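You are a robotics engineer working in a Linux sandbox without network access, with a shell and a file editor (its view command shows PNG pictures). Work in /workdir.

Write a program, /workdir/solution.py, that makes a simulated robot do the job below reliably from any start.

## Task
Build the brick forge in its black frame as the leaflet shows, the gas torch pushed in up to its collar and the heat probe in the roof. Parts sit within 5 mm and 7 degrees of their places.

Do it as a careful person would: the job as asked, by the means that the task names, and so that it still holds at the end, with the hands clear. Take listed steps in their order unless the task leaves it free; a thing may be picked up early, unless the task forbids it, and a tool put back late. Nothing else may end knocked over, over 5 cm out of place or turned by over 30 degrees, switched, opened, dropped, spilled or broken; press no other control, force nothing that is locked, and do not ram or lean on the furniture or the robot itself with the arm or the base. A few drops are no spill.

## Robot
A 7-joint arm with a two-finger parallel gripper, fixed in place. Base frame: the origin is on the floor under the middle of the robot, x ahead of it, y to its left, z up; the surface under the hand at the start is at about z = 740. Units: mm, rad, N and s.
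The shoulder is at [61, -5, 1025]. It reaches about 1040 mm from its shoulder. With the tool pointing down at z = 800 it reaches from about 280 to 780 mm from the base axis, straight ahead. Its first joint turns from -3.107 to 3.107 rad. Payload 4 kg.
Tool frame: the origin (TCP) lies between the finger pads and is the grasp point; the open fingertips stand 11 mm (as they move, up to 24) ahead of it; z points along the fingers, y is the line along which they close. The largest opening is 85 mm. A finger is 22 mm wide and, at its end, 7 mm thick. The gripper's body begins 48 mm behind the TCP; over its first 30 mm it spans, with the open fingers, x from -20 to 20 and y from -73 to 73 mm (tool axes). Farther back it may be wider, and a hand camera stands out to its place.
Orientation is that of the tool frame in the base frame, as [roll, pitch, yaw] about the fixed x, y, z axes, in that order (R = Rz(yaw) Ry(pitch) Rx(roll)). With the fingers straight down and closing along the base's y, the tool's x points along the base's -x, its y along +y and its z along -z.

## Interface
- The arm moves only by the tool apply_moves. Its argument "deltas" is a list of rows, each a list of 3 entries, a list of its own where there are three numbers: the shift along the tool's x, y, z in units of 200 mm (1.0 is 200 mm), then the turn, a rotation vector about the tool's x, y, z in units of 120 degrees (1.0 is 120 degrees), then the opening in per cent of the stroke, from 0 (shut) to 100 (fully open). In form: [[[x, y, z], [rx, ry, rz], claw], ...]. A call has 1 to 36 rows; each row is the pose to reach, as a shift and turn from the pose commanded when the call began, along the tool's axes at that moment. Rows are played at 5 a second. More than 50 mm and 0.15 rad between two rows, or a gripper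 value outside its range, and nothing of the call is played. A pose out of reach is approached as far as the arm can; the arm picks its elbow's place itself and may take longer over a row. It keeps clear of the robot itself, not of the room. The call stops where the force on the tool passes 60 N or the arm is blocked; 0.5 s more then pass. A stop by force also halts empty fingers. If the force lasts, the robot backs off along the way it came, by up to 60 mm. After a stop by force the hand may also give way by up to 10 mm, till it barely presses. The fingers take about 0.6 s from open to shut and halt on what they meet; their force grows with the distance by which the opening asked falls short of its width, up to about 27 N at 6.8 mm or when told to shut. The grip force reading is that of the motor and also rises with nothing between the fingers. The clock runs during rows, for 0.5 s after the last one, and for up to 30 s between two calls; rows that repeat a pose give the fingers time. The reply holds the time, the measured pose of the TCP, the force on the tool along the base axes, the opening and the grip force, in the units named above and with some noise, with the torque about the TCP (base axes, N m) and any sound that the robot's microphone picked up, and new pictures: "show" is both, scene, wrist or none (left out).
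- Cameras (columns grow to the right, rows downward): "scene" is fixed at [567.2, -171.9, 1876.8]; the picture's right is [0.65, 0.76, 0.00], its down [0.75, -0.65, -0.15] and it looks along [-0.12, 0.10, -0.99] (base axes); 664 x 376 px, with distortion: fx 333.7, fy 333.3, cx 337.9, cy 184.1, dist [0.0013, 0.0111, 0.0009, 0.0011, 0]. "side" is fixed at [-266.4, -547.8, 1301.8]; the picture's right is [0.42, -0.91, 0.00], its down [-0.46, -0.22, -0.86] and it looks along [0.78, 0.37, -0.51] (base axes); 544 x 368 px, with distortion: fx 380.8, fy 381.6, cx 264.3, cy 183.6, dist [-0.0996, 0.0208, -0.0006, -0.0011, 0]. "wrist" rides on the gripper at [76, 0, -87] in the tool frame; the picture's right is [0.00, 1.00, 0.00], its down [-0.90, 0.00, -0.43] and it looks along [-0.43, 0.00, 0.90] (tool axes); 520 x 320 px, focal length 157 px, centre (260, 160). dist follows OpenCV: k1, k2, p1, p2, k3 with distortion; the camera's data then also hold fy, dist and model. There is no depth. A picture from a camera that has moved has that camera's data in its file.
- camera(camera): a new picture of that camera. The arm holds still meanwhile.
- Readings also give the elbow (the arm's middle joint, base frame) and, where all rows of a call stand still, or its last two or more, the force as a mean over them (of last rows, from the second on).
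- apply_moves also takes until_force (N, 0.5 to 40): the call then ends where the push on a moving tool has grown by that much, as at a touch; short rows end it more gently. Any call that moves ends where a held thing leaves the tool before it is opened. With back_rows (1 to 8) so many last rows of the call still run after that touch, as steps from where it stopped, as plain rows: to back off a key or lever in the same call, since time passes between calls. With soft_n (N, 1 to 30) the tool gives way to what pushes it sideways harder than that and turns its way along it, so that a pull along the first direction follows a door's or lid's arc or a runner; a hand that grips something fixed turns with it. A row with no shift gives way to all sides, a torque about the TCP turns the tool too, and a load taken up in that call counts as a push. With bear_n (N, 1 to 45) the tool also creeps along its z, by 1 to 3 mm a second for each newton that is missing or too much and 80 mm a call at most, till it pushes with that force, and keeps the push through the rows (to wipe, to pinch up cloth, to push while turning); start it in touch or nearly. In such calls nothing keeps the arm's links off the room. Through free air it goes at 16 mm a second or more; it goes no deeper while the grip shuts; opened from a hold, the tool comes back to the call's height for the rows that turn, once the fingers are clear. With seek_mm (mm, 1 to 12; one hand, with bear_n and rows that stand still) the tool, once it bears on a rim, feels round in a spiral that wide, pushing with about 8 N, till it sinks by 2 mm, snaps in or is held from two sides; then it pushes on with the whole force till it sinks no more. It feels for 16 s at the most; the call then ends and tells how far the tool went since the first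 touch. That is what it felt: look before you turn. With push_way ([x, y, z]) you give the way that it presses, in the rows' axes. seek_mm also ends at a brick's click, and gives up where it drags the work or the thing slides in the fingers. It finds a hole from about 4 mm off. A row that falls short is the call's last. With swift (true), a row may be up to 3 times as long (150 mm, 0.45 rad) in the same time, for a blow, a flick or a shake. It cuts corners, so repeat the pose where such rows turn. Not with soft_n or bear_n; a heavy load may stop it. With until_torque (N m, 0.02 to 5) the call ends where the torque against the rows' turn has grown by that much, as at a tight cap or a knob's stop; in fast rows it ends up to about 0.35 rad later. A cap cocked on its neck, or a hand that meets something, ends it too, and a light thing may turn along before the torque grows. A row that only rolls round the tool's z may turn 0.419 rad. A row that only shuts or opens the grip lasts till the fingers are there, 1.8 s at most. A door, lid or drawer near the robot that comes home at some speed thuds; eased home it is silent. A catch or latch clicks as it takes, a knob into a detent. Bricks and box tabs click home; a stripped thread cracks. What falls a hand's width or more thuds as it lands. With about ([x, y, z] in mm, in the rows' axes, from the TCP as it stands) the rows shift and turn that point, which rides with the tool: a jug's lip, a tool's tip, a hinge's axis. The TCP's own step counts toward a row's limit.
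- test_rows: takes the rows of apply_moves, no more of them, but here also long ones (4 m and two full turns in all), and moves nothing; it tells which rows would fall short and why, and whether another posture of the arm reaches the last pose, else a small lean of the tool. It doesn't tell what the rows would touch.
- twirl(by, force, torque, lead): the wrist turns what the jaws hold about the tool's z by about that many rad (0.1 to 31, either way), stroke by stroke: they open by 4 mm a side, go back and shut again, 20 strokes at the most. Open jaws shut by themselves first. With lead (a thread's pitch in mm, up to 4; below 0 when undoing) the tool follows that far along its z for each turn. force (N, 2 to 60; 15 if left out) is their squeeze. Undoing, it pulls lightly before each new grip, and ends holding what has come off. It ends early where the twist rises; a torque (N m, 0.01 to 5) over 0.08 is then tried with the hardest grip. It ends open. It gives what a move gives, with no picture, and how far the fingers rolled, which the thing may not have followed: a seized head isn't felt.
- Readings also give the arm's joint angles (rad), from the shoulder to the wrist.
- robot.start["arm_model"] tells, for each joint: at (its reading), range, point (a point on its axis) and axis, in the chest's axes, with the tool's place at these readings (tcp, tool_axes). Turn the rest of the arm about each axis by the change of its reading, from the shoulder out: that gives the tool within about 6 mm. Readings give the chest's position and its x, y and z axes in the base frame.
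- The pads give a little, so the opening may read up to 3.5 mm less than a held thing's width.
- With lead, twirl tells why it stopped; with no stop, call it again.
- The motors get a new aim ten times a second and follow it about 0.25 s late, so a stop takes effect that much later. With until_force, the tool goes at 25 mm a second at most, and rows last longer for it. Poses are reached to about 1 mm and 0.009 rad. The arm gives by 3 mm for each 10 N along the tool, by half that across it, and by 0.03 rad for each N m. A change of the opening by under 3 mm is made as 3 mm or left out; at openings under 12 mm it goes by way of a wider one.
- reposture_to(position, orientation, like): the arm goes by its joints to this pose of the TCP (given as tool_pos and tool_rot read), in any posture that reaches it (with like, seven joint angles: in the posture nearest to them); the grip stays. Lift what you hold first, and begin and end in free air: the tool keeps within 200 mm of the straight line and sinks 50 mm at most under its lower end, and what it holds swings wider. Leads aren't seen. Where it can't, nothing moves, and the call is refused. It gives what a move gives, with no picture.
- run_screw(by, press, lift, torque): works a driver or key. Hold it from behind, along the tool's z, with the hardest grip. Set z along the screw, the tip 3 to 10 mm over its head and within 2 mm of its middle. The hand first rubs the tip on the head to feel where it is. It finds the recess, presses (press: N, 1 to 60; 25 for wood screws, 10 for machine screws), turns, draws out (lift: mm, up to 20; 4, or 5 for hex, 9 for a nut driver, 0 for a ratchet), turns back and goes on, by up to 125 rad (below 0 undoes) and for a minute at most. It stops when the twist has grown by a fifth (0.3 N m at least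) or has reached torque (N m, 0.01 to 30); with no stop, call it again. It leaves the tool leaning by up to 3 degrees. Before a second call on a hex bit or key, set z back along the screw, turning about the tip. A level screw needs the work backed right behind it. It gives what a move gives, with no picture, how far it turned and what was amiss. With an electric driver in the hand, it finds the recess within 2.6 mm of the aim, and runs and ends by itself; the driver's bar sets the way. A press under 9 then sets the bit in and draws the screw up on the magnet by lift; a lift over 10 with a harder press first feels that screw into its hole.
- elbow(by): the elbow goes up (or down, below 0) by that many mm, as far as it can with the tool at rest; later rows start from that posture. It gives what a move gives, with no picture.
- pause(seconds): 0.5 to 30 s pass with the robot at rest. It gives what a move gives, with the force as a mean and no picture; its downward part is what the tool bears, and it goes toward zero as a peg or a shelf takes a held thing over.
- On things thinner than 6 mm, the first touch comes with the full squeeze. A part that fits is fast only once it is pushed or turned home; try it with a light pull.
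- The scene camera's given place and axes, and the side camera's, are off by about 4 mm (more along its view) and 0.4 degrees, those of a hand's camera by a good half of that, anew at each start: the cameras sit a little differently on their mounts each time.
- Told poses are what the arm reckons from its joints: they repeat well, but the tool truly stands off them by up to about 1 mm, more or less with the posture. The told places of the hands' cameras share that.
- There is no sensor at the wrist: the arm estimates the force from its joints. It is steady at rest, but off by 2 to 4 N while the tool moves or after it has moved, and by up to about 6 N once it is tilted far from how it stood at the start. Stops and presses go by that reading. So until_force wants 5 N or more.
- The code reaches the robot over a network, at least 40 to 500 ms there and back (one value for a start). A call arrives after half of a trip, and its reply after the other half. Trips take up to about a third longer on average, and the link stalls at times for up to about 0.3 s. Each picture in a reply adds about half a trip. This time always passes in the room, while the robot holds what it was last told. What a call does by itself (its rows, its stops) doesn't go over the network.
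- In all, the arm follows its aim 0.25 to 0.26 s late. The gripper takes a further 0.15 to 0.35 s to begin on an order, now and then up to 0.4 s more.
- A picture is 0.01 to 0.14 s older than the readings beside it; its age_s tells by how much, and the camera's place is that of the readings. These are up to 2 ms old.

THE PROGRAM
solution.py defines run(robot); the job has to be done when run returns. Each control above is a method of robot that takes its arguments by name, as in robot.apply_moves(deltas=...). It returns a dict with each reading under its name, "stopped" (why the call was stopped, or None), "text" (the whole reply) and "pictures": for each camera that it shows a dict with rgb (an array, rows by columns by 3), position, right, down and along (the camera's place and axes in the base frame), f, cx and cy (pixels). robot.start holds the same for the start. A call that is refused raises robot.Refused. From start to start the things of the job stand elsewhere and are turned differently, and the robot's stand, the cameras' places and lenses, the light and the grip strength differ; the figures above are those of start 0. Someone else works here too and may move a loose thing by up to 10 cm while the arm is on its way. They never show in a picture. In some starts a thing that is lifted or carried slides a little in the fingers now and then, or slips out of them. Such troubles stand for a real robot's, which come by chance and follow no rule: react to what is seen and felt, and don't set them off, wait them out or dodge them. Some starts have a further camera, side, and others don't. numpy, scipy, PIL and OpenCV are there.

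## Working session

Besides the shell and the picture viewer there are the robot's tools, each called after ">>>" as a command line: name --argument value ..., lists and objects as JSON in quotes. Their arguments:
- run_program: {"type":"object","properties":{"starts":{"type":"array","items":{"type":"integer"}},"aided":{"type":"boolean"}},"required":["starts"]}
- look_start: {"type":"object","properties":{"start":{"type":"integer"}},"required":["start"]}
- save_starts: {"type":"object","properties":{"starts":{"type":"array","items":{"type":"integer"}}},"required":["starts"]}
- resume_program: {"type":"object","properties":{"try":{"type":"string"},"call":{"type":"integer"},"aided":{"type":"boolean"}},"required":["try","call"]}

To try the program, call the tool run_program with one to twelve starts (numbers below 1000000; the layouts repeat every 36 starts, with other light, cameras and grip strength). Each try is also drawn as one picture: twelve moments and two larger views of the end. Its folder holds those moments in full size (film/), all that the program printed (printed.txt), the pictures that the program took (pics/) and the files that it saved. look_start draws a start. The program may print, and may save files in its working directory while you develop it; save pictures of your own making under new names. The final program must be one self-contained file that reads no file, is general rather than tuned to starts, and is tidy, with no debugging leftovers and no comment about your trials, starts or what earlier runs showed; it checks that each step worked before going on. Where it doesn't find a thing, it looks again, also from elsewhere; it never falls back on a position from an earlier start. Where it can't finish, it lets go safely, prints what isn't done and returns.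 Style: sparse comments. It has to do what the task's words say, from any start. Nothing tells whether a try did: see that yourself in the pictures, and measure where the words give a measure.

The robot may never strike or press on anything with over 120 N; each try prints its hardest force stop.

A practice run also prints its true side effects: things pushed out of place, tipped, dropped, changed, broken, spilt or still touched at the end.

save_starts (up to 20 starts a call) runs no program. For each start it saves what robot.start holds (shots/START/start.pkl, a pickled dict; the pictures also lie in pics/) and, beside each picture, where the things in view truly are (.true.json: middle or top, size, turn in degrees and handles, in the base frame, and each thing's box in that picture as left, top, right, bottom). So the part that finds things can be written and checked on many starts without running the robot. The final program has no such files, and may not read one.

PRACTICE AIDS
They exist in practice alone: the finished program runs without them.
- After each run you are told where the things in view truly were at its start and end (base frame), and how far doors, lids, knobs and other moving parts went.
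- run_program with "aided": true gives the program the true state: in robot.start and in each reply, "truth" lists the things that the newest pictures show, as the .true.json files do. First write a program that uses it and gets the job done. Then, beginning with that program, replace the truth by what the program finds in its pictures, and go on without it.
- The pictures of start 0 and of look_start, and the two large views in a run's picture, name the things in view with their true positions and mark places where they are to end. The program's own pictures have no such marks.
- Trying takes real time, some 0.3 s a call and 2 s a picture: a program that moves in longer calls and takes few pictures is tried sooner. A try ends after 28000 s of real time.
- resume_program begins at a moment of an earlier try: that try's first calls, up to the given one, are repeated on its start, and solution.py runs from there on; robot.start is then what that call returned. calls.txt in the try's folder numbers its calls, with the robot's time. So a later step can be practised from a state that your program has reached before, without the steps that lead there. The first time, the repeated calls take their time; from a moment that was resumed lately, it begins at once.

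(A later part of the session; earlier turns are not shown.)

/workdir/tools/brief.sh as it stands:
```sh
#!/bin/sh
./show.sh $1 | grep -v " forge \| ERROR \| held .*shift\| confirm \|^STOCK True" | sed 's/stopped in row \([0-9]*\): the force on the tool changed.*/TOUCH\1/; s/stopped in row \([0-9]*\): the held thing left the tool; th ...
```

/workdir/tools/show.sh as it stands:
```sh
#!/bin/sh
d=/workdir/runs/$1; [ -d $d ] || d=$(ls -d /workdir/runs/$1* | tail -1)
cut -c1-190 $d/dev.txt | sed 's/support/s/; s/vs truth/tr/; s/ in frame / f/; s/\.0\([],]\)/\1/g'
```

>>> run_program --starts '[31,34,0,1,3,4,5,18,19,42]' --aided true

```text
start 31: the program ran to its end; ended at 529 s after 286 calls; force stops 0; side effects: none; picture: runs/030_start31/film.png
truly, at the start (base frame, mm): hearth slab middle [707.0, 252.0, 751.0], turned -118.0 degrees; plain wall brick middle [469.0, 306.0, 778.0], turned -104.0 degrees; drilled wall brick middle [710.0, 411.0, 778.0], turned 111.0 degrees; back brick middle [505.0, -43.0, 770.0], turned 8.0 degrees; roof brick middle [474.0, 507.0, 756.0], turned 64.0 degrees; door brick middle [699.0, 142.0, 781.0], turned 94.0 degrees; roof brick middle [416.0, -233.0, 756.0], turned 26.0 degrees; door brick middle [714.0, 48.0, 781.0], turned 92.0 degrees; drilled roof brick middle [612.0, -206.0, 766.0], turned 81.0 degrees; gas torch middle [719.0, -248.0, 759.0], turned 75.0 degrees; heat probe middle [588.0, 150.0, 771.0], turned -9.0 degrees
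truly, at the end (base frame, mm): hearth slab middle [576.0, 111.0, 765.0], turned -90.0 degrees; plain wall brick middle [575.0, 156.0, 798.0], turned -90.0 degrees; drilled wall brick middle [576.0, 65.0, 798.0], turned 90.0 degrees; back brick middle [636.0, 110.0, 806.0], turned -90.0 degrees; roof brick middle [522.0, 111.0, 852.0], turned -90.0 degrees; door brick middle [477.0, 152.0, 795.0], turned -90.0 degrees; roof brick middle [628.0, 110.0, 852.0], turned 90.0 degrees; door brick middle [479.0, 69.0, 795.0], turned 90.0 degrees; drilled roof brick middle [575.0, 111.0, 862.0], turned 90.0 degrees; gas torch middle [576.0, -11.0, 798.0], turned -90.0 degrees; heat probe middle [575.0, 110.0, 868.0], turned 125.0 degrees; leaflet middle [910.0, 171.0, 873.0], turned -89.0 degrees
heat probe: the heat probe has slipped out of the fingers
the forge is built

start 34: the program ran to its end; ended at 739 s after 344 calls; force stops 0; side effects: none; picture: runs/030_start34/film.png
truly, at the start (base frame, mm): hearth slab middle [512.0, 413.0, 751.0], turned -97.0 degrees; plain wall brick middle [427.0, 595.0, 778.0], turned 86.0 degrees; drilled wall brick middle [618.0, 653.0, 778.0], turned -112.0 degrees; back brick middle [591.0, 509.0, 770.0], turned 159.0 degrees; roof brick middle [298.0, 483.0, 756.0], turned 104.0 degrees; door brick middle [362.0, 173.0, 781.0], turned 78.0 degrees; roof brick middle [545.0, -145.0, 756.0], turned -5.0 degrees; door brick middle [654.0, 1.0, 781.0], turned 35.0 degrees; drilled roof brick middle [631.0, 242.0, 766.0], turned -129.0 degrees; gas torch middle [495.0, -11.0, 763.0], turned -134.0 degrees; heat probe middle [288.0, 171.0, 750.0], turned 1.0 degrees
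truly, at the end (base frame, mm): hearth slab middle [475.0, 260.0, 765.0], turned 90.0 degrees; plain wall brick middle [476.0, 306.0, 798.0], turned 90.0 degrees; drilled wall brick middle [475.0, 216.0, 798.0], turned 90.0 degrees; back brick middle [536.0, 261.0, 806.0], turned 90.0 degrees; roof brick middle [528.0, 260.0, 852.0], turned 90.0 degrees; door brick middle [378.0, 301.0, 795.0], turned 90.0 degrees; roof brick middle [422.0, 260.0, 852.0], turned 90.0 degrees; door brick middle [378.0, 219.0, 795.0], turned -90.0 degrees; drilled roof brick middle [475.0, 260.0, 862.0], turned -90.0 degrees; gas torch middle [475.0, 140.0, 798.0], turned -90.0 degrees; heat probe middle [475.0, 260.0, 868.0], turned -150.0 degrees; leaflet middle [809.0, 240.0, 873.0], turned -90.0 degrees
hearth slab: the hearth slab has slipped out of the fingers
drilled wall: the wall brick has slipped out of the fingers
right door: the door brick has slipped out of the fingers
right door: something new lies near the door brick
the forge is built

start 0: the program ran to its end; ended at 536 s after 262 calls; force stops 0; side effects: none; picture: runs/030_start0/film.png
truly, at the start (base frame, mm): hearth slab middle [733.0, -150.0, 751.0], turned 93.0 degrees; plain wall brick middle [535.0, -14.0, 778.0], turned -84.0 degrees; drilled wall brick middle [739.0, 125.0, 778.0], turned 141.0 degrees; back brick middle [416.0, -110.0, 770.0], turned 17.0 degrees; roof brick middle [789.0, 25.0, 756.0], turned 55.0 degrees; door brick middle [248.0, -266.0, 781.0], turned 133.0 degrees; roof brick middle [198.0, -391.0, 756.0], turned -123.0 degrees; door brick middle [309.0, -223.0, 781.0], turned -25.0 degrees; drilled roof brick middle [426.0, -471.0, 766.0], turned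 -108.0 degrees; gas torch middle [389.0, -312.0, 759.0], turned 78.0 degrees; heat probe middle [662.0, -235.0, 750.0], turned 154.0 degrees
truly, at the end (base frame, mm): hearth slab middle [555.0, -187.0, 765.0], turned 45.0 degrees; plain wall brick middle [588.0, -156.0, 798.0], turned -135.0 degrees; drilled wall brick middle [524.0, -220.0, 798.0], turned -135.0 degrees; back brick middle [598.0, -230.0, 806.0], turned 45.0 degrees; roof brick middle [593.0, -225.0, 852.0], turned 45.0 degrees; door brick middle [458.0, -147.0, 795.0], turned 45.0 degrees; roof brick middle [518.0, -150.0, 852.0], turned -135.0 degrees; door brick middle [516.0, -90.0, 795.0], turned -135.0 degrees; drilled roof brick middle [556.0, -187.0, 862.0], turned -135.0 degrees; gas torch middle [470.0, -274.0, 798.0], turned -135.0 degrees; heat probe middle [557.0, -187.0, 868.0], turned 24.0 degrees; leaflet middle [748.0, -473.0, 873.0], turned -136.0 degrees
the forge is built

start 1: the program ran to its end; ended at 557 s after 295 calls; force stops 0; side effects: none; picture: runs/030_start1/film.png
truly, at the start (base frame, mm): hearth slab middle [392.0, 302.0, 751.0], turned -84.0 degrees; plain wall brick middle [676.0, 150.0, 778.0], turned 172.0 degrees; drilled wall brick middle [642.0, 517.0, 778.0], turned 58.0 degrees; back brick middle [365.0, -68.0, 770.0], turned -166.0 degrees; roof brick middle [440.0, 482.0, 756.0], turned 52.0 degrees; door brick middle [338.0, 194.0, 781.0], turned -91.0 degrees; roof brick middle [555.0, -249.0, 756.0], turned 90.0 degrees; door brick middle [452.0, 28.0, 781.0], turned -126.0 degrees; drilled roof brick middle [622.0, -100.0, 766.0], turned -27.0 degrees; gas torch middle [495.0, -165.0, 776.0], turned -90.0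 degrees; heat probe middle [689.0, -219.0, 750.0], turned 19.0 degrees
truly, at the end (base frame, mm): hearth slab middle [525.0, 160.0, 765.0], turned 90.0 degrees; plain wall brick middle [526.0, 206.0, 798.0], turned -90.0 degrees; drilled wall brick middle [525.0, 115.0, 798.0], turned -90.0 degrees; back brick middle [585.0, 161.0, 806.0], turned -90.0 degrees; roof brick middle [578.0, 160.0, 852.0], turned -90.0 degrees; door brick middle [428.0, 201.0, 795.0], turned 90.0 degrees; roof brick middle [473.0, 161.0, 852.0], turned 90.0 degrees; door brick middle [429.0, 120.0, 795.0], turned 90.0 degrees; drilled roof brick middle [525.0, 160.0, 862.0], turned -90.0 degrees; gas torch middle [525.0, 39.0, 798.0], turned -90.0 degrees; heat probe middle [525.0, 159.0, 868.0], turned 127.0 degrees; leaflet middle [829.0, 107.0, 873.0], turned -90.0 degrees
heat probe: something new lies near the heat probe
the forge is built

start 3: the program ran to its end; ended at 604 s after 279 calls; force stops 0; side effects: none; picture: runs/030_start3/film.png
truly, at the start (base frame, mm): hearth slab middle [554.0, 402.0, 751.0], turned -69.0 degrees; plain wall brick middle [731.0, 499.0, 778.0], turned 26.0 degrees; drilled wall brick middle [608.0, 556.0, 778.0], turned 2.0 degrees; back brick middle [701.0, 350.0, 770.0], turned 132.0 degrees; roof brick middle [468.0, 568.0, 756.0], turned -135.0 degrees; door brick middle [382.0, -68.0, 781.0], turned 143.0 degrees; roof brick middle [486.0, -205.0, 756.0], turned 124.0 degrees; door brick middle [538.0, 140.0, 781.0], turned -92.0 degrees; drilled roof brick middle [616.0, -3.0, 766.0], turned -25.0 degrees; gas torch middle [753.0, 130.0, 759.0], turned 82.0 degrees; heat probe middle [682.0, 175.0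, 750.0], turned 31.0 degrees
truly, at the end (base frame, mm): hearth slab middle [576.0, 261.0, 765.0], turned -90.0 degrees; plain wall brick middle [575.0, 306.0, 798.0], turned 90.0 degrees; drilled wall brick middle [576.0, 216.0, 798.0], turned 90.0 degrees; back brick middle [635.0, 259.0, 806.0], turned -90.0 degrees; roof brick middle [628.0, 260.0, 852.0], turned 90.0 degrees; door brick middle [479.0, 300.0, 795.0], turned -90.0 degrees; roof brick middle [522.0, 260.0, 852.0], turned 90.0 degrees; door brick middle [479.0, 219.0, 795.0], turned 90.0 degrees; drilled roof brick middle [574.0, 260.0, 862.0], turned 90.0 degrees; gas torch middle [575.0, 139.0, 798.0], turned -90.0 degrees; heat probe middle [575.0, 260.0, 868.0], turned 45.0 degrees
the forge is built

start 4: the program ran to its end; ended at 585 s after 304 calls; force stops 0; side effects: none; picture: runs/030_start4/film.png
truly, at the start (base frame, mm): hearth slab middle [681.0, 117.0, 751.0], turned -4.0 degrees; plain wall brick middle [447.0, 470.0, 778.0], turned 65.0 degrees; drilled wall brick middle [521.0, 257.0, 778.0], turned -122.0 degrees; back brick middle [333.0, 132.0, 770.0], turned -55.0 degrees; roof brick middle [358.0, 266.0, 756.0], turned -21.0 degrees; door brick middle [349.0, -168.0, 781.0], turned -48.0 degrees; roof brick middle [384.0, -355.0, 756.0], turned 75.0 degrees; door brick middle [354.0, 26.0, 781.0], turned 148.0 degrees; drilled roof brick middle [676.0, -177.0, 766.0], turned -108.0 degrees; gas torch middle [477.0, -92.0, 761.0], turned 37.0 degrees; heat probe middle [487.0, 167.0, 750.0], turned -96.0 degrees
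truly, at the end (base frame, mm): hearth slab middle [526.0, 60.0, 765.0], turned -90.0 degrees; plain wall brick middle [525.0, 106.0, 798.0], turned 90.0 degrees; drilled wall brick middle [526.0, 15.0, 798.0], turned -90.0 degrees; back brick middle [586.0, 61.0, 806.0], turned 90.0 degrees; roof brick middle [578.0, 61.0, 852.0], turned 90.0 degrees; door brick middle [429.0, 21.0, 795.0], turned 90.0 degrees; roof brick middle [472.0, 61.0, 852.0], turned -90.0 degrees; door brick middle [429.0, 101.0, 795.0], turned -90.0 degrees; drilled roof brick middle [525.0, 61.0, 862.0], turned 90.0 degrees; gas torch middle [526.0, -61.0, 798.0], turned -90.0 degrees; heat probe middle [525.0, 62.0, 868.0], turned 170.0 degrees; leaflet middle [847.0, 83.0, 873.0], turned -94.0 degrees
drilled wall: the wall brick has slipped out of the fingers
drilled roof brick: the drilled roof brick has slipped out of the fingers
the forge is built

start 5: the program ran to its end; ended at 983 s after 398 calls; force stops 0; side effects: none; picture: runs/030_start5/film.png
truly, at the start (base frame, mm): hearth slab middle [304.0, 58.0, 751.0], turned 19.0 degrees; plain wall brick middle [515.0, 507.0, 778.0], turned 97.0 degrees; drilled wall brick middle [479.0, 322.0, 778.0], turned -75.0 degrees; back brick middle [603.0, 235.0, 770.0], turned -17.0 degrees; roof brick middle [341.0, 481.0, 756.0], turned 69.0 degrees; door brick middle [595.0, 168.0, 781.0], turned 25.0 degrees; roof brick middle [325.0, -304.0, 756.0], turned 18.0 degrees; door brick middle [290.0, -180.0, 781.0], turned 68.0 degrees; drilled roof brick middle [334.0, -72.0, 766.0], turned -4.0 degrees; gas torch middle [445.0, -215.0, 776.0], turned -90.0 degrees; heat probe middle [580.0, -194.0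, 750.0], turned 48.0 degrees; leaflet middle [777.0, 148.0, 873.0], turned -93.0 degrees
truly, at the end (base frame, mm): hearth slab middle [476.0, 110.0, 765.0], turned 90.0 degrees; plain wall brick middle [476.0, 156.0, 798.0], turned -90.0 degrees; drilled wall brick middle [476.0, 65.0, 798.0], turned 90.0 degrees; back brick middle [536.0, 111.0, 806.0], turned 90.0 degrees; roof brick middle [528.0, 110.0, 852.0], turned 90.0 degrees; door brick middle [379.0, 152.0, 795.0], turned -90.0 degrees; roof brick middle [422.0, 110.0, 852.0], turned 90.0 degrees; door brick middle [379.0, 70.0, 795.0], turned -90.0 degrees; drilled roof brick middle [475.0, 111.0, 862.0], turned -90.0 degrees; gas torch middle [476.0, -12.0, 798.0], turned -90.0 degrees; heat probe middle [475.0, 110.0, 868.0], turned -10.0 degrees; leaflet middle [777.0, 148.0, 873.0], turned -93.0 degrees
left door: the door brick is not where it was
left door: the door brick has slipped out of the fingers
the forge is built

start 18: the program ran to its end; ended at 513 s after 250 calls; force stops 0; side effects: none; picture: runs/030_start18/film.png
truly, at the start (base frame, mm): hearth slab middle [696.0, -337.0, 751.0], turned -38.0 degrees; plain wall brick middle [676.0, -98.0, 778.0], turned 38.0 degrees; drilled wall brick middle [850.0, -29.0, 778.0], turned 170.0 degrees; back brick middle [359.0, -187.0, 770.0], turned 72.0 degrees; roof brick middle [695.0, 45.0, 756.0], turned -47.0 degrees; door brick middle [460.0, -87.0, 781.0], turned 72.0 degrees; roof brick middle [378.0, -269.0, 756.0], turned 45.0 degrees; door brick middle [288.0, -325.0, 781.0], turned -67.0 degrees; drilled roof brick middle [560.0, -464.0, 766.0], turned -134.0 degrees; gas torch middle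 [339.0, -431.0, 776.0], turned -135.0 degrees; heat probe middle [415.0, -514.0, 750.0], turned 106.0 degrees
truly, at the end (base frame, mm): hearth slab middle [591.0, -223.0, 765.0], turned 45.0 degrees; plain wall brick middle [623.0, -191.0, 798.0], turned 45.0 degrees; drilled wall brick middle [559.0, -255.0, 798.0], turned -135.0 degrees; back brick middle [634.0, -266.0, 806.0], turned 45.0 degrees; roof brick middle [554.0, -185.0, 852.0], turned -135.0 degrees; door brick middle [552.0, -126.0, 795.0], turned -135.0 degrees; roof brick middle [628.0, -260.0, 852.0], turned -135.0 degrees; door brick middle [494.0, -183.0, 795.0], turned 45.0 degrees; drilled roof brick middle [591.0, -223.0, 862.0], turned 45.0 degrees; gas torch middle [505.0, -308.0, 798.0], turned -135.0 degrees; heat probe middle [591.0, -223.0, 868.0], turned 168.0 degrees
the forge is built

start 19: the program ran to its end; ended at 522 s after 255 calls; force stops 0; side effects: none; picture: runs/030_start19/film.png
truly, at the start (base frame, mm): hearth slab middle [580.0, 289.0, 751.0], turned -80.0 degrees; plain wall brick middle [440.0, 268.0, 778.0], turned 20.0 degrees; drilled wall brick middle [767.0, 508.0, 778.0], turned -18.0 degrees; back brick middle [779.0, 124.0, 770.0], turned -112.0 degrees; roof brick middle [527.0, 427.0, 756.0], turned -6.0 degrees; door brick middle [749.0, 283.0, 781.0], turned -64.0 degrees; roof brick middle [760.0, -86.0, 756.0], turned -137.0 degrees; door brick middle [440.0, 93.0, 781.0], turned 37.0 degrees; drilled roof brick middle [480.0, -23.0, 766.0], turned -2.0 degrees; gas torch middle [500.0, -242.0, 759.0], turned -79.0 degrees; heat probe middle [595.0, 71.0, 753.0], turned 71.0 degrees
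truly, at the end (base frame, mm): hearth slab middle [626.0, 160.0, 765.0], turned -90.0 degrees; plain wall brick middle [625.0, 206.0, 798.0], turned 90.0 degrees; drilled wall brick middle [625.0, 115.0, 798.0], turned -90.0 degrees; back brick middle [685.0, 161.0, 806.0], turned 90.0 degrees; roof brick middle [572.0, 161.0, 852.0], turned 90.0 degrees; door brick middle [529.0, 120.0, 795.0], turned -90.0 degrees; roof brick middle [678.0, 160.0, 852.0], turned 90.0 degrees; door brick middle [529.0, 202.0, 795.0], turned 90.0 degrees; drilled roof brick middle [625.0, 160.0, 862.0], turned -90.0 degrees; gas torch middle [625.0, 39.0, 798.0], turned -90.0 degrees; heat probe middle [624.0, 159.0, 868.0], turned -171.0 degrees
the forge is built

start 42: the program ran to its end; ended at 599 s after 276 calls; force stops 0; side effects: none; picture: runs/030_start42/film.png
truly, at the start (base frame, mm): hearth slab middle [214.0, 725.0, 751.0], turned -65.0 degrees; plain wall brick middle [413.0, 575.0, 778.0], turned -13.0 degrees; drilled wall brick middle [304.0, 659.0, 778.0], turned -27.0 degrees; back brick middle [370.0, 189.0, 770.0], turned -37.0 degrees; roof brick middle [216.0, 505.0, 756.0], turned -85.0 degrees; door brick middle [268.0, 357.0, 781.0], turned 92.0 degrees; roof brick middle [667.0, -74.0, 756.0], turned -148.0 degrees; door brick middle [481.0, 59.0, 781.0], turned 1.0 degrees; drilled roof brick middle [605.0, 419.0, 766.0], turned 119.0 degrees; gas torch middle [679.0, 92.0, 776.0], turned -45.0 degrees; heat probe middle [504.0, 164.0, 750.0], turned -71.0 degrees
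truly, at the end (base frame, mm): hearth slab middle [470.0, 343.0, 765.0], turned -45.0 degrees; plain wall brick middle [439.0, 376.0, 798.0], turned -45.0 degrees; drilled wall brick middle [502.0, 312.0, 798.0], turned -45.0 degrees; back brick middle [513.0, 386.0, 806.0], turned -45.0 degrees; roof brick middle [507.0, 381.0, 852.0], turned 135.0 degrees; door brick middle [374.0, 304.0, 795.0], turned -45.0 degrees; roof brick middle [433.0, 306.0, 852.0], turned 135.0 degrees; door brick middle [430.0, 245.0, 795.0], turned 135.0 degrees; drilled roof brick middle [470.0, 343.0, 862.0], turned 135.0 degrees; gas torch middle [557.0, 258.0, 798.0], turned -45.0 degrees; heat probe middle [471.0, 344.0, 868.0], turned 177.0 degrees; leaflet middle [728.0, 543.0, 873.0], turned -47.0 degrees
the forge is built
```

```bash
cd /workdir/tools; for s in 34 5; do echo == $s; ./brief.sh 030_start$s | cut -c1-125; done; grep -c TOUCH <(for s in 31 34 0 1 3 4 5 18 19 42; do ./brief.sh 030_start$s; done)
```

```text
== 34
  ANYWHERE heat probe ('[287,171,750]', '[-0.13,-0,0.99]', np.float64(0.92), 'tr [-1.4,-0.4,0.4] tilt 82')
  ANYWHERE gas torch ('[494,-11,759]', '[-0.03,-0,1]', np.float64(0.74), 'tr [-0.7,0.3,-4.3] tilt 6')
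FRAME [474.4,260.3,740] 0.04 moved [-0.2,0,-0] mount [0.1,0.2,-1,1,5.2,2.7]
MOVE hearth slab -> hearth slab c0.9 w55.0 o81 G [0,0,17] z [-0,-0,-1] @67
   t75 play 10 jaws 0/0.0  off [41.2,152.1,11.2] [1,4,128] F [-0,-1,0] LEFT3 ['heard: thud']
TROUBLE the hearth slab has slipped out of the fingers
PLACED
MOVE hearth slab -> hearth slab c0.9 w55.0 o81 G [0,0,17] z [0,0,-1] @131
MOVE wall -> plain wall c0.4 w32.0 o58 G [0,0,33] z [-0,-0,-1] @181
MOVE wall -> drilled wall c4.8 w32.0 o58 G [2,0,33] z [0.35,0.25,-0.9] @227
   t215 play 1 jaws 0/37.8  off [0.2,-0.5,3.1] [2,-4,-3] F [-0,-3,4]  
   t217 play 8 jaws 0/0.0  off [3.8,6.2,-30.4] [-5,-3,-5] F [0,-1,-0] LEFT6 
TROUBLE the wall has slipped out of the fingers
MOVE wall -> drilled wall c4.2 w32.0 o58 G [3,0,33] z [0.41,0.19,-0.89] @278
   t263 play 1 jaws 0/37.8  off [0.8,-0.8,1.4] [5,-0,0] F [-1,-2,2]  
MOVE back -> back c0.7 w32.0 o58 G [0,3,33] z [0.22,-0.09,-0.97] @337
MOVE roof -> back roof c0.6 w48.0 o74 G [0,0,17] z [-0,-0,-1] @385
MOVE roof -> front roof c0.4 w48.0 o74 G [0,0,9] z [-0,0,-1] @431
MOVE drilled roof -> drilled roof c0.9 w52.0 o78 G [0,0,33] z [-0,-0,-1] @476
MOVE gas torch -> gas torch c0.2 w21 o47 G [27,0,11] z [0.15,0.15,-0.98] @524
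   t465 play 4 jaws 0/20.8 [9] off [-0.2,-0.6,-0.4] [-1,-8,-1] F [1,-3,-8] TOUCH4
MOVE heat probe -> heat probe c1.1 w28 o54 G [-47,-0,16] z [-0.14,0.5,-0.85] @604
MOVE door -> left door c1.0 w40.0 o66 G [7,0,43] z [0.12,-0.03,-0.99] @670
MOVE door -> right door c1.0 w40.0 o66 G [7,0,43] z [0.07,-0.1,-0.99] @722
   t573 play 8 jaws 0/21.8  off [-0.1,-0.7,-33.7] [3,4,1] F [-1,-0,-2] LEFT6 
TROUBLE the door has slipped out of the fingers
MOVE door -> right door c1.0 w40.0 o66 G [-7,0,43] z [-0.07,0.1,-0.99] @782
TROUBLE something new lies near the door
MOVE door -> right door c1.0 w40.0 o66 G [-7,0,43] z [-0.07,0.1,-0.99] @829
PLACED 0.50 0.13 0.50 0.07 0.83 0.90 0.96 0.96 0.94 0.89 0.86
END @901
== 5
  ANYWHERE heat probe ('[580,-193,750]', '[-0.13,-0,0.99]', np.float64(0.91), 'tr [0,0.7,0.4] tilt 82')
  ANYWHERE gas torch ('[446,-216,774]', '[0,0,1]', np.float64(0.75), 'tr [1,-1.5,-2.2] tilt 0')
FRAME [475.5,110.5,740] 0.01 moved [0.1,-0.4,-0] mount [0.1,0.2,0.5,1.1,3.3,1.2]
MOVE hearth slab -> hearth slab c2.6 w55.0 o67 G [-9,0,21] z [-0.08,0.22,-0.97] @72
MOVE wall -> plain wall c0.4 w32.0 o58 G [0,0,33] z [-0,-0,-1] @118
MOVE wall -> drilled wall c0.4 w32.0 o58 G [0,0,33] z [0,-0,-1] @170
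   t189 play 6 jaws 0/31.9 [9] off [0.7,0.2,3.2] [-2,-3,-3] F [-3,0,-2] TOUCH6
   t194 play 1 jaws 0/31.9 [9] off [0.5,-0.2,-0.3] [-2,-3,-3] F [-1,-1,-7]  
   t199 play 6 jaws 0/31.9 [9] off [0.4,0.9,3.1] [3,-1,-1] F [-1,-0,-2] TOUCH6
MOVE back -> back c0.9 w32.0 o44 G [0,4,39] z [0.23,-0.07,-0.97] @247
MOVE roof -> back roof c0.6 w48.0 o74 G [0,0,17] z [-0,0,-1] @311
MOVE roof -> front roof c0.4 w48.0 o74 G [0,0,9] z [-0,-0,-1] @357
MOVE drilled roof -> drilled roof c0.9 w52.0 o78 G [0,-2,33] z [-0.12,0.01,-0.99] @413
MOVE gas torch -> aside c0.4 w21 o47 G [10,0,11] z [-0,0,-1] @475
   t420 play 1 jaws 0/20.8 [6] off [0.6,-0.4,2] [0,6,-3] F [-2,-1,-3] TOUCH1
MOVE gas torch -> gas torch c0.1 w21 o47 G [29,0,11] z [0.09,-0,-1] @537
MOVE heat probe -> aside c0.0 w28 o54 G [-37,-0,15] z [0.01,-0.01,-1] @601
MOVE heat probe -> heat probe c1.0 w28 o54 G [-47,-0,16] z [0.49,-0.04,-0.87] @656
MOVE door -> left door c4.0 w40.0 o48 G [-9,0,49] z [-0.27,0.14,-0.95] @741
   t600 play 1 jaws 0/41.9  off [0.3,0,0.7] [1,-2,2] F [-1,-1,0]  
   t648 play 4 jaws 0/41.5 [6] off [0.1,-1.2,12.8] [-1,1,2] F [0,0,-2] TOUCH4
MOVE door -> left door c1.0 w40.0 o66 G [-7,0,43] z [-0.01,0.12,-0.99] @842
TROUBLE the door is not where it was
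  NOT STAYING door [372,360,781] 0.28 0.77
MOVE door -> left door c1.0 w40.0 o66 G [7,0,43] z [0,-0.12,-0.99] @889
   t743 play 3 jaws 0/0.0 [9] off [-0.9,-0.2,1.4] [-4,-4,-1] F [-1,1,-1] LEFT3 
TROUBLE the door has slipped out of the fingers
PLACED 0.61 0.60 0.88 0.31 0.88 0.90 0.91 0.88 0.76
MOVE door -> aside c3.9 w40.0 o66 G [-16,0,8] z [-0.61,-0.16,-0.78] @978
   t825 play 1 jaws 0/42.8  off [-0.2,0.4,1.7] [-9,3,-6] F [-2,2,5]  
MOVE door -> left door c1.0 w40.0 o66 G [-7,0,43] z [0.12,0.01,-0.99] @1048
MOVE door -> right door c1.0 w40.0 o66 G [-7,0,43] z [-0.11,0.05,-0.99] @1100
PLACED 0.03 0.53 0.43 0.51 0.81 0.83 0.92 0.81 0.81 0.92 0.93
END @1191
6
```

```bash
cd /workdir/tools; ./show.sh 030_start5 | sed -n '/-> drilled wall/,/-> back brick/p' | cut -c1-150; ./show.sh 030_start5 | sed -n '/-> left door cost 4/,/NOT STAY/p' | cut -c1-150; ./show.sh 030_start5 | sed -n '/gas torch -> aside/,/heat probe -> heat/p' | cut -c1-150 | grep -v forge
```

```text
MOVE wall brick -> drilled wall cost 0.4 width 32.0 open 58 G [0,0,33] z [0,-0,-1] real 170
  #20 confirm wall brick [479.8,322.6,778] moved [0.1,-0.3,-0] s 0.95 colour 0.96 tr [0.8,0.6,0] tilt 0
  #21 held wall brick shift [-0.4,-0.3,0.5] turn [-1,-3,1] s 0.92 tr [0.4,0.9,0.5] tilt 0 f[4,212.4,38.5]
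  #22 held wall brick shift [0.1,0.2,-0.1] turn [0,-3,2] s 0.93 tr [-0.2,-0.1,0.7] tilt 0 f[4.4,212.4,138.7]
  #23 held wall brick shift [-1.1,0.4,0.9] turn [1,10,2] s 0.93 tr [0.3,0.3,1] tilt 0 f[-4.3,-28.2,94.1]
  #23 forge [-0.09,0.33,0.02] 0.6
   t189 play 6 jaws 0/31.9 [9] off [0.7,0.2,3.2] [-2,-3,-3] F [-3,0,-2] stopped in row 6: the force on the tool changed by as much a 
  #24 held wall brick shift [0.2,-0.2,-0.3] turn [-0,7,-1] s 0.90 tr [0.3,0.3,1.1] tilt 0 f[0.7,-45.6,59.2]
  #24 ERROR drilled wall mean [0.7,-1.1,1.7] max [1.1,1.3,2.5] tr [0.3,0.3,1.1] tilt 0
   t194 play 1 jaws 0/31.9 [9] off [0.5,-0.2,-0.3] [-2,-3,-3] F [-1,-1,-7]  
  #25 held wall brick shift [0,0.3,0.2] turn [1,-2,0] s 0.93 tr [0.6,0.2,1] tilt 0 f[-4,-28.7,93]
  #25 forge [0.08,0.03,0] 0.8
   t199 play 6 jaws 0/31.9 [9] off [0.4,0.9,3.1] [3,-1,-1] F [-1,-0,-2] stopped in row 6: the force on the tool changed by as much a 
  #26 held wall brick shift [0.1,-0.3,-0.3] turn [-1,3,-3] s 0.92 tr [0.5,0.7,1.1] tilt 0 f[0.7,-46.2,59.2]
  #26 ERROR drilled wall mean [0.7,-1.7,1.7] max [0.9,1.9,2] tr [0.5,0.7,1.1] tilt 0
  #27 ERROR drilled wall mean [0.8,-1.4,0.5] max [1,1.5,0.8] tr [0.6,0,-0] tilt 0
  #27 ERROR drilled wall mean [0.8,-1.4,0.5] max [1,1.5,0.8] tr [0.6,0,-0] tilt 0
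MOVE back brick -> back brick cost 0.9 width 32.0 open 44 G [0,4,39] z [0.23,-0.07,-0.97] real 247
MOVE door brick -> left door cost 4.0 width 40.0 open 48 G [-9,0,49] z [-0.27,0.14,-0.95] real 741
  #72 confirm door brick [595.3,168.7,781] moved [-0.2,-0.2,0] s 0.88 colour 0.97 tr [0.3,0.7,-0] tilt 0
   t600 play 1 jaws 0/41.9  off [0.3,0,0.7] [1,-2,2] F [-1,-1,0]  
  #73 held door brick shift [-0,0,-0] turn [0,-0,-0] s 0.32 tr [-4.9,-2.1,0.5] tilt 2 f[113.8,55.2,143.4]
  #74 held door brick shift [0,0,0] turn [-0,-0,0] s 0.34 tr [0.1,5.3,-0.1] tilt 9 f[-104.1,40.8,84.9]
  #74 forge [0.01,0.41,-0.01] 0.6
  #75 held door brick shift [0,0,0] turn [-0,0,0] s 0.27 tr [-4.6,0.4,0.2] tilt 9 f[-102.5,249.6,141.1]
   t648 play 4 jaws 0/41.5 [6] off [0.1,-1.2,12.8] [-1,1,2] F [0,0,-2] stopped in row 4: the force on the tool changed by as much a 
MOVE door brick -> left door cost 1.0 width 40.0 open 66 G [-7,0,43] z [-0.01,0.12,-0.99] real 842
TROUBLE the door brick is not where it was
  NOT STAYING door brick [372,360,781] 0.28 0.77
MOVE gas torch -> aside cost 0.4 width 21 open 47 G [10,0,11] z [-0,0,-1] real 475
  #52 confirm gas torch [445.6,-214.2,776] moved [-0.4,2.2,2.2] s 0.83 colour 0.93 tr [0.6,0.8,-0] tilt 0
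  #53 held gas torch shift [0,0.2,0.3] turn [0,-7,4] s 0.80 tr [-0.1,0.7,0.3] tilt 0 f[-30.1,-325.1,36.3]
  #54 held gas torch shift [-0.4,0.5,0.2] turn [0,3,-0] s 0.86 tr [0.5,0.9,0.4] tilt 0 f[-29.5,-324.9,121.4]
  #55 held gas torch shift [0.6,-0.7,-0.1] turn [-0,-5,-3] s 0.82 tr [0.5,-0.5,0.1] tilt 2 f[-67.6,-470.3,120.1]
   t420 play 1 jaws 0/20.8 [6] off [0.6,-0.4,2] [0,6,-3] F [-2,-1,-3] stopped in row 1: the force on the tool changed by as much a 
MOVE gas torch -> gas torch cost 0.1 width 21 open 47 G [29,0,11] z [0.09,-0,-1] real 537
  #56 confirm gas torch [408.5,-359.9,758.7] moved [0.5,0.1,-0] s 0.80 colour 0.92 tr [0.5,0.1,-0.3] tilt 2
  #57 held gas torch shift [0.2,-0.3,-0.4] turn [0,-17,1] s 0.79 tr [0.6,0.5,-0.2] tilt 2 f[-67.5,-470.3,18.7]
  #58 held gas torch shift [0,-0,-0.5] turn [-0,3,-1] s 0.82 tr [0.6,0.4,-0.2] tilt 2 f[-67.4,-470.5,118.8]
  #59 held gas torch shift [-0.2,0.4,0.4] turn [0,-5,3] s 0.74 tr [0.8,1,-0.2] tilt 0 f[0.9,-159.9,82.8]
  #60 held gas torch shift [0.5,-0,0.4] turn [0,3,2] s 0.78 tr [0.1,1.4,0.6] tilt 1 f[0.2,-121.3,58.6]
  #60 ERROR gas torch mean [-0.6,0.6,0.6] max [0.8,0.6,0.7] tr [0.1,1.4,0.6] tilt 1
  #61 ERROR gas torch mean [-0.3,0.7,0.1] max [0.7,0.7,0.8] tr [0.4,1.5,0.1] tilt 1
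  #61 ERROR gas torch mean [-0.3,0.7,0.1] max [0.7,0.7,0.8] tr [0.4,1.5,0.1] tilt 1
MOVE heat probe -> aside cost 0.0 width 28 open 54 G [-37,-0,15] z [0.01,-0.01,-1] real 601
  #62 confirm heat probe [579.6,-193.2,750.4] moved [-0.4,0,-0] s 0.86 colour 0.92 tr [-0.4,0.8,0.4] tilt 82
  #63 held heat probe shift [-0,0.3,-1] turn [-0,6,-1] s 0.87 tr [-0.2,0.1,-0.3] tilt 82 f[103.7,-303.7,9.6]
  #64 held heat probe shift [1,0.2,-1.3] turn [-0,8,-0] s 0.91 tr [-0.9,1.7,-1.4] tilt 82 f[103,-303.1,109.6]
  #65 held heat probe shift [0.3,-1.1,-0.6] turn [1,5,7] s 0.91 tr [2.8,0.1,-2.4] tilt 81 f[-103.4,-469.5,110.6]
MOVE heat probe -> heat probe cost 1.0 width 28 open 54 G [-47,-0,16] z [0.49,-0.04,-0.87] real 656
```

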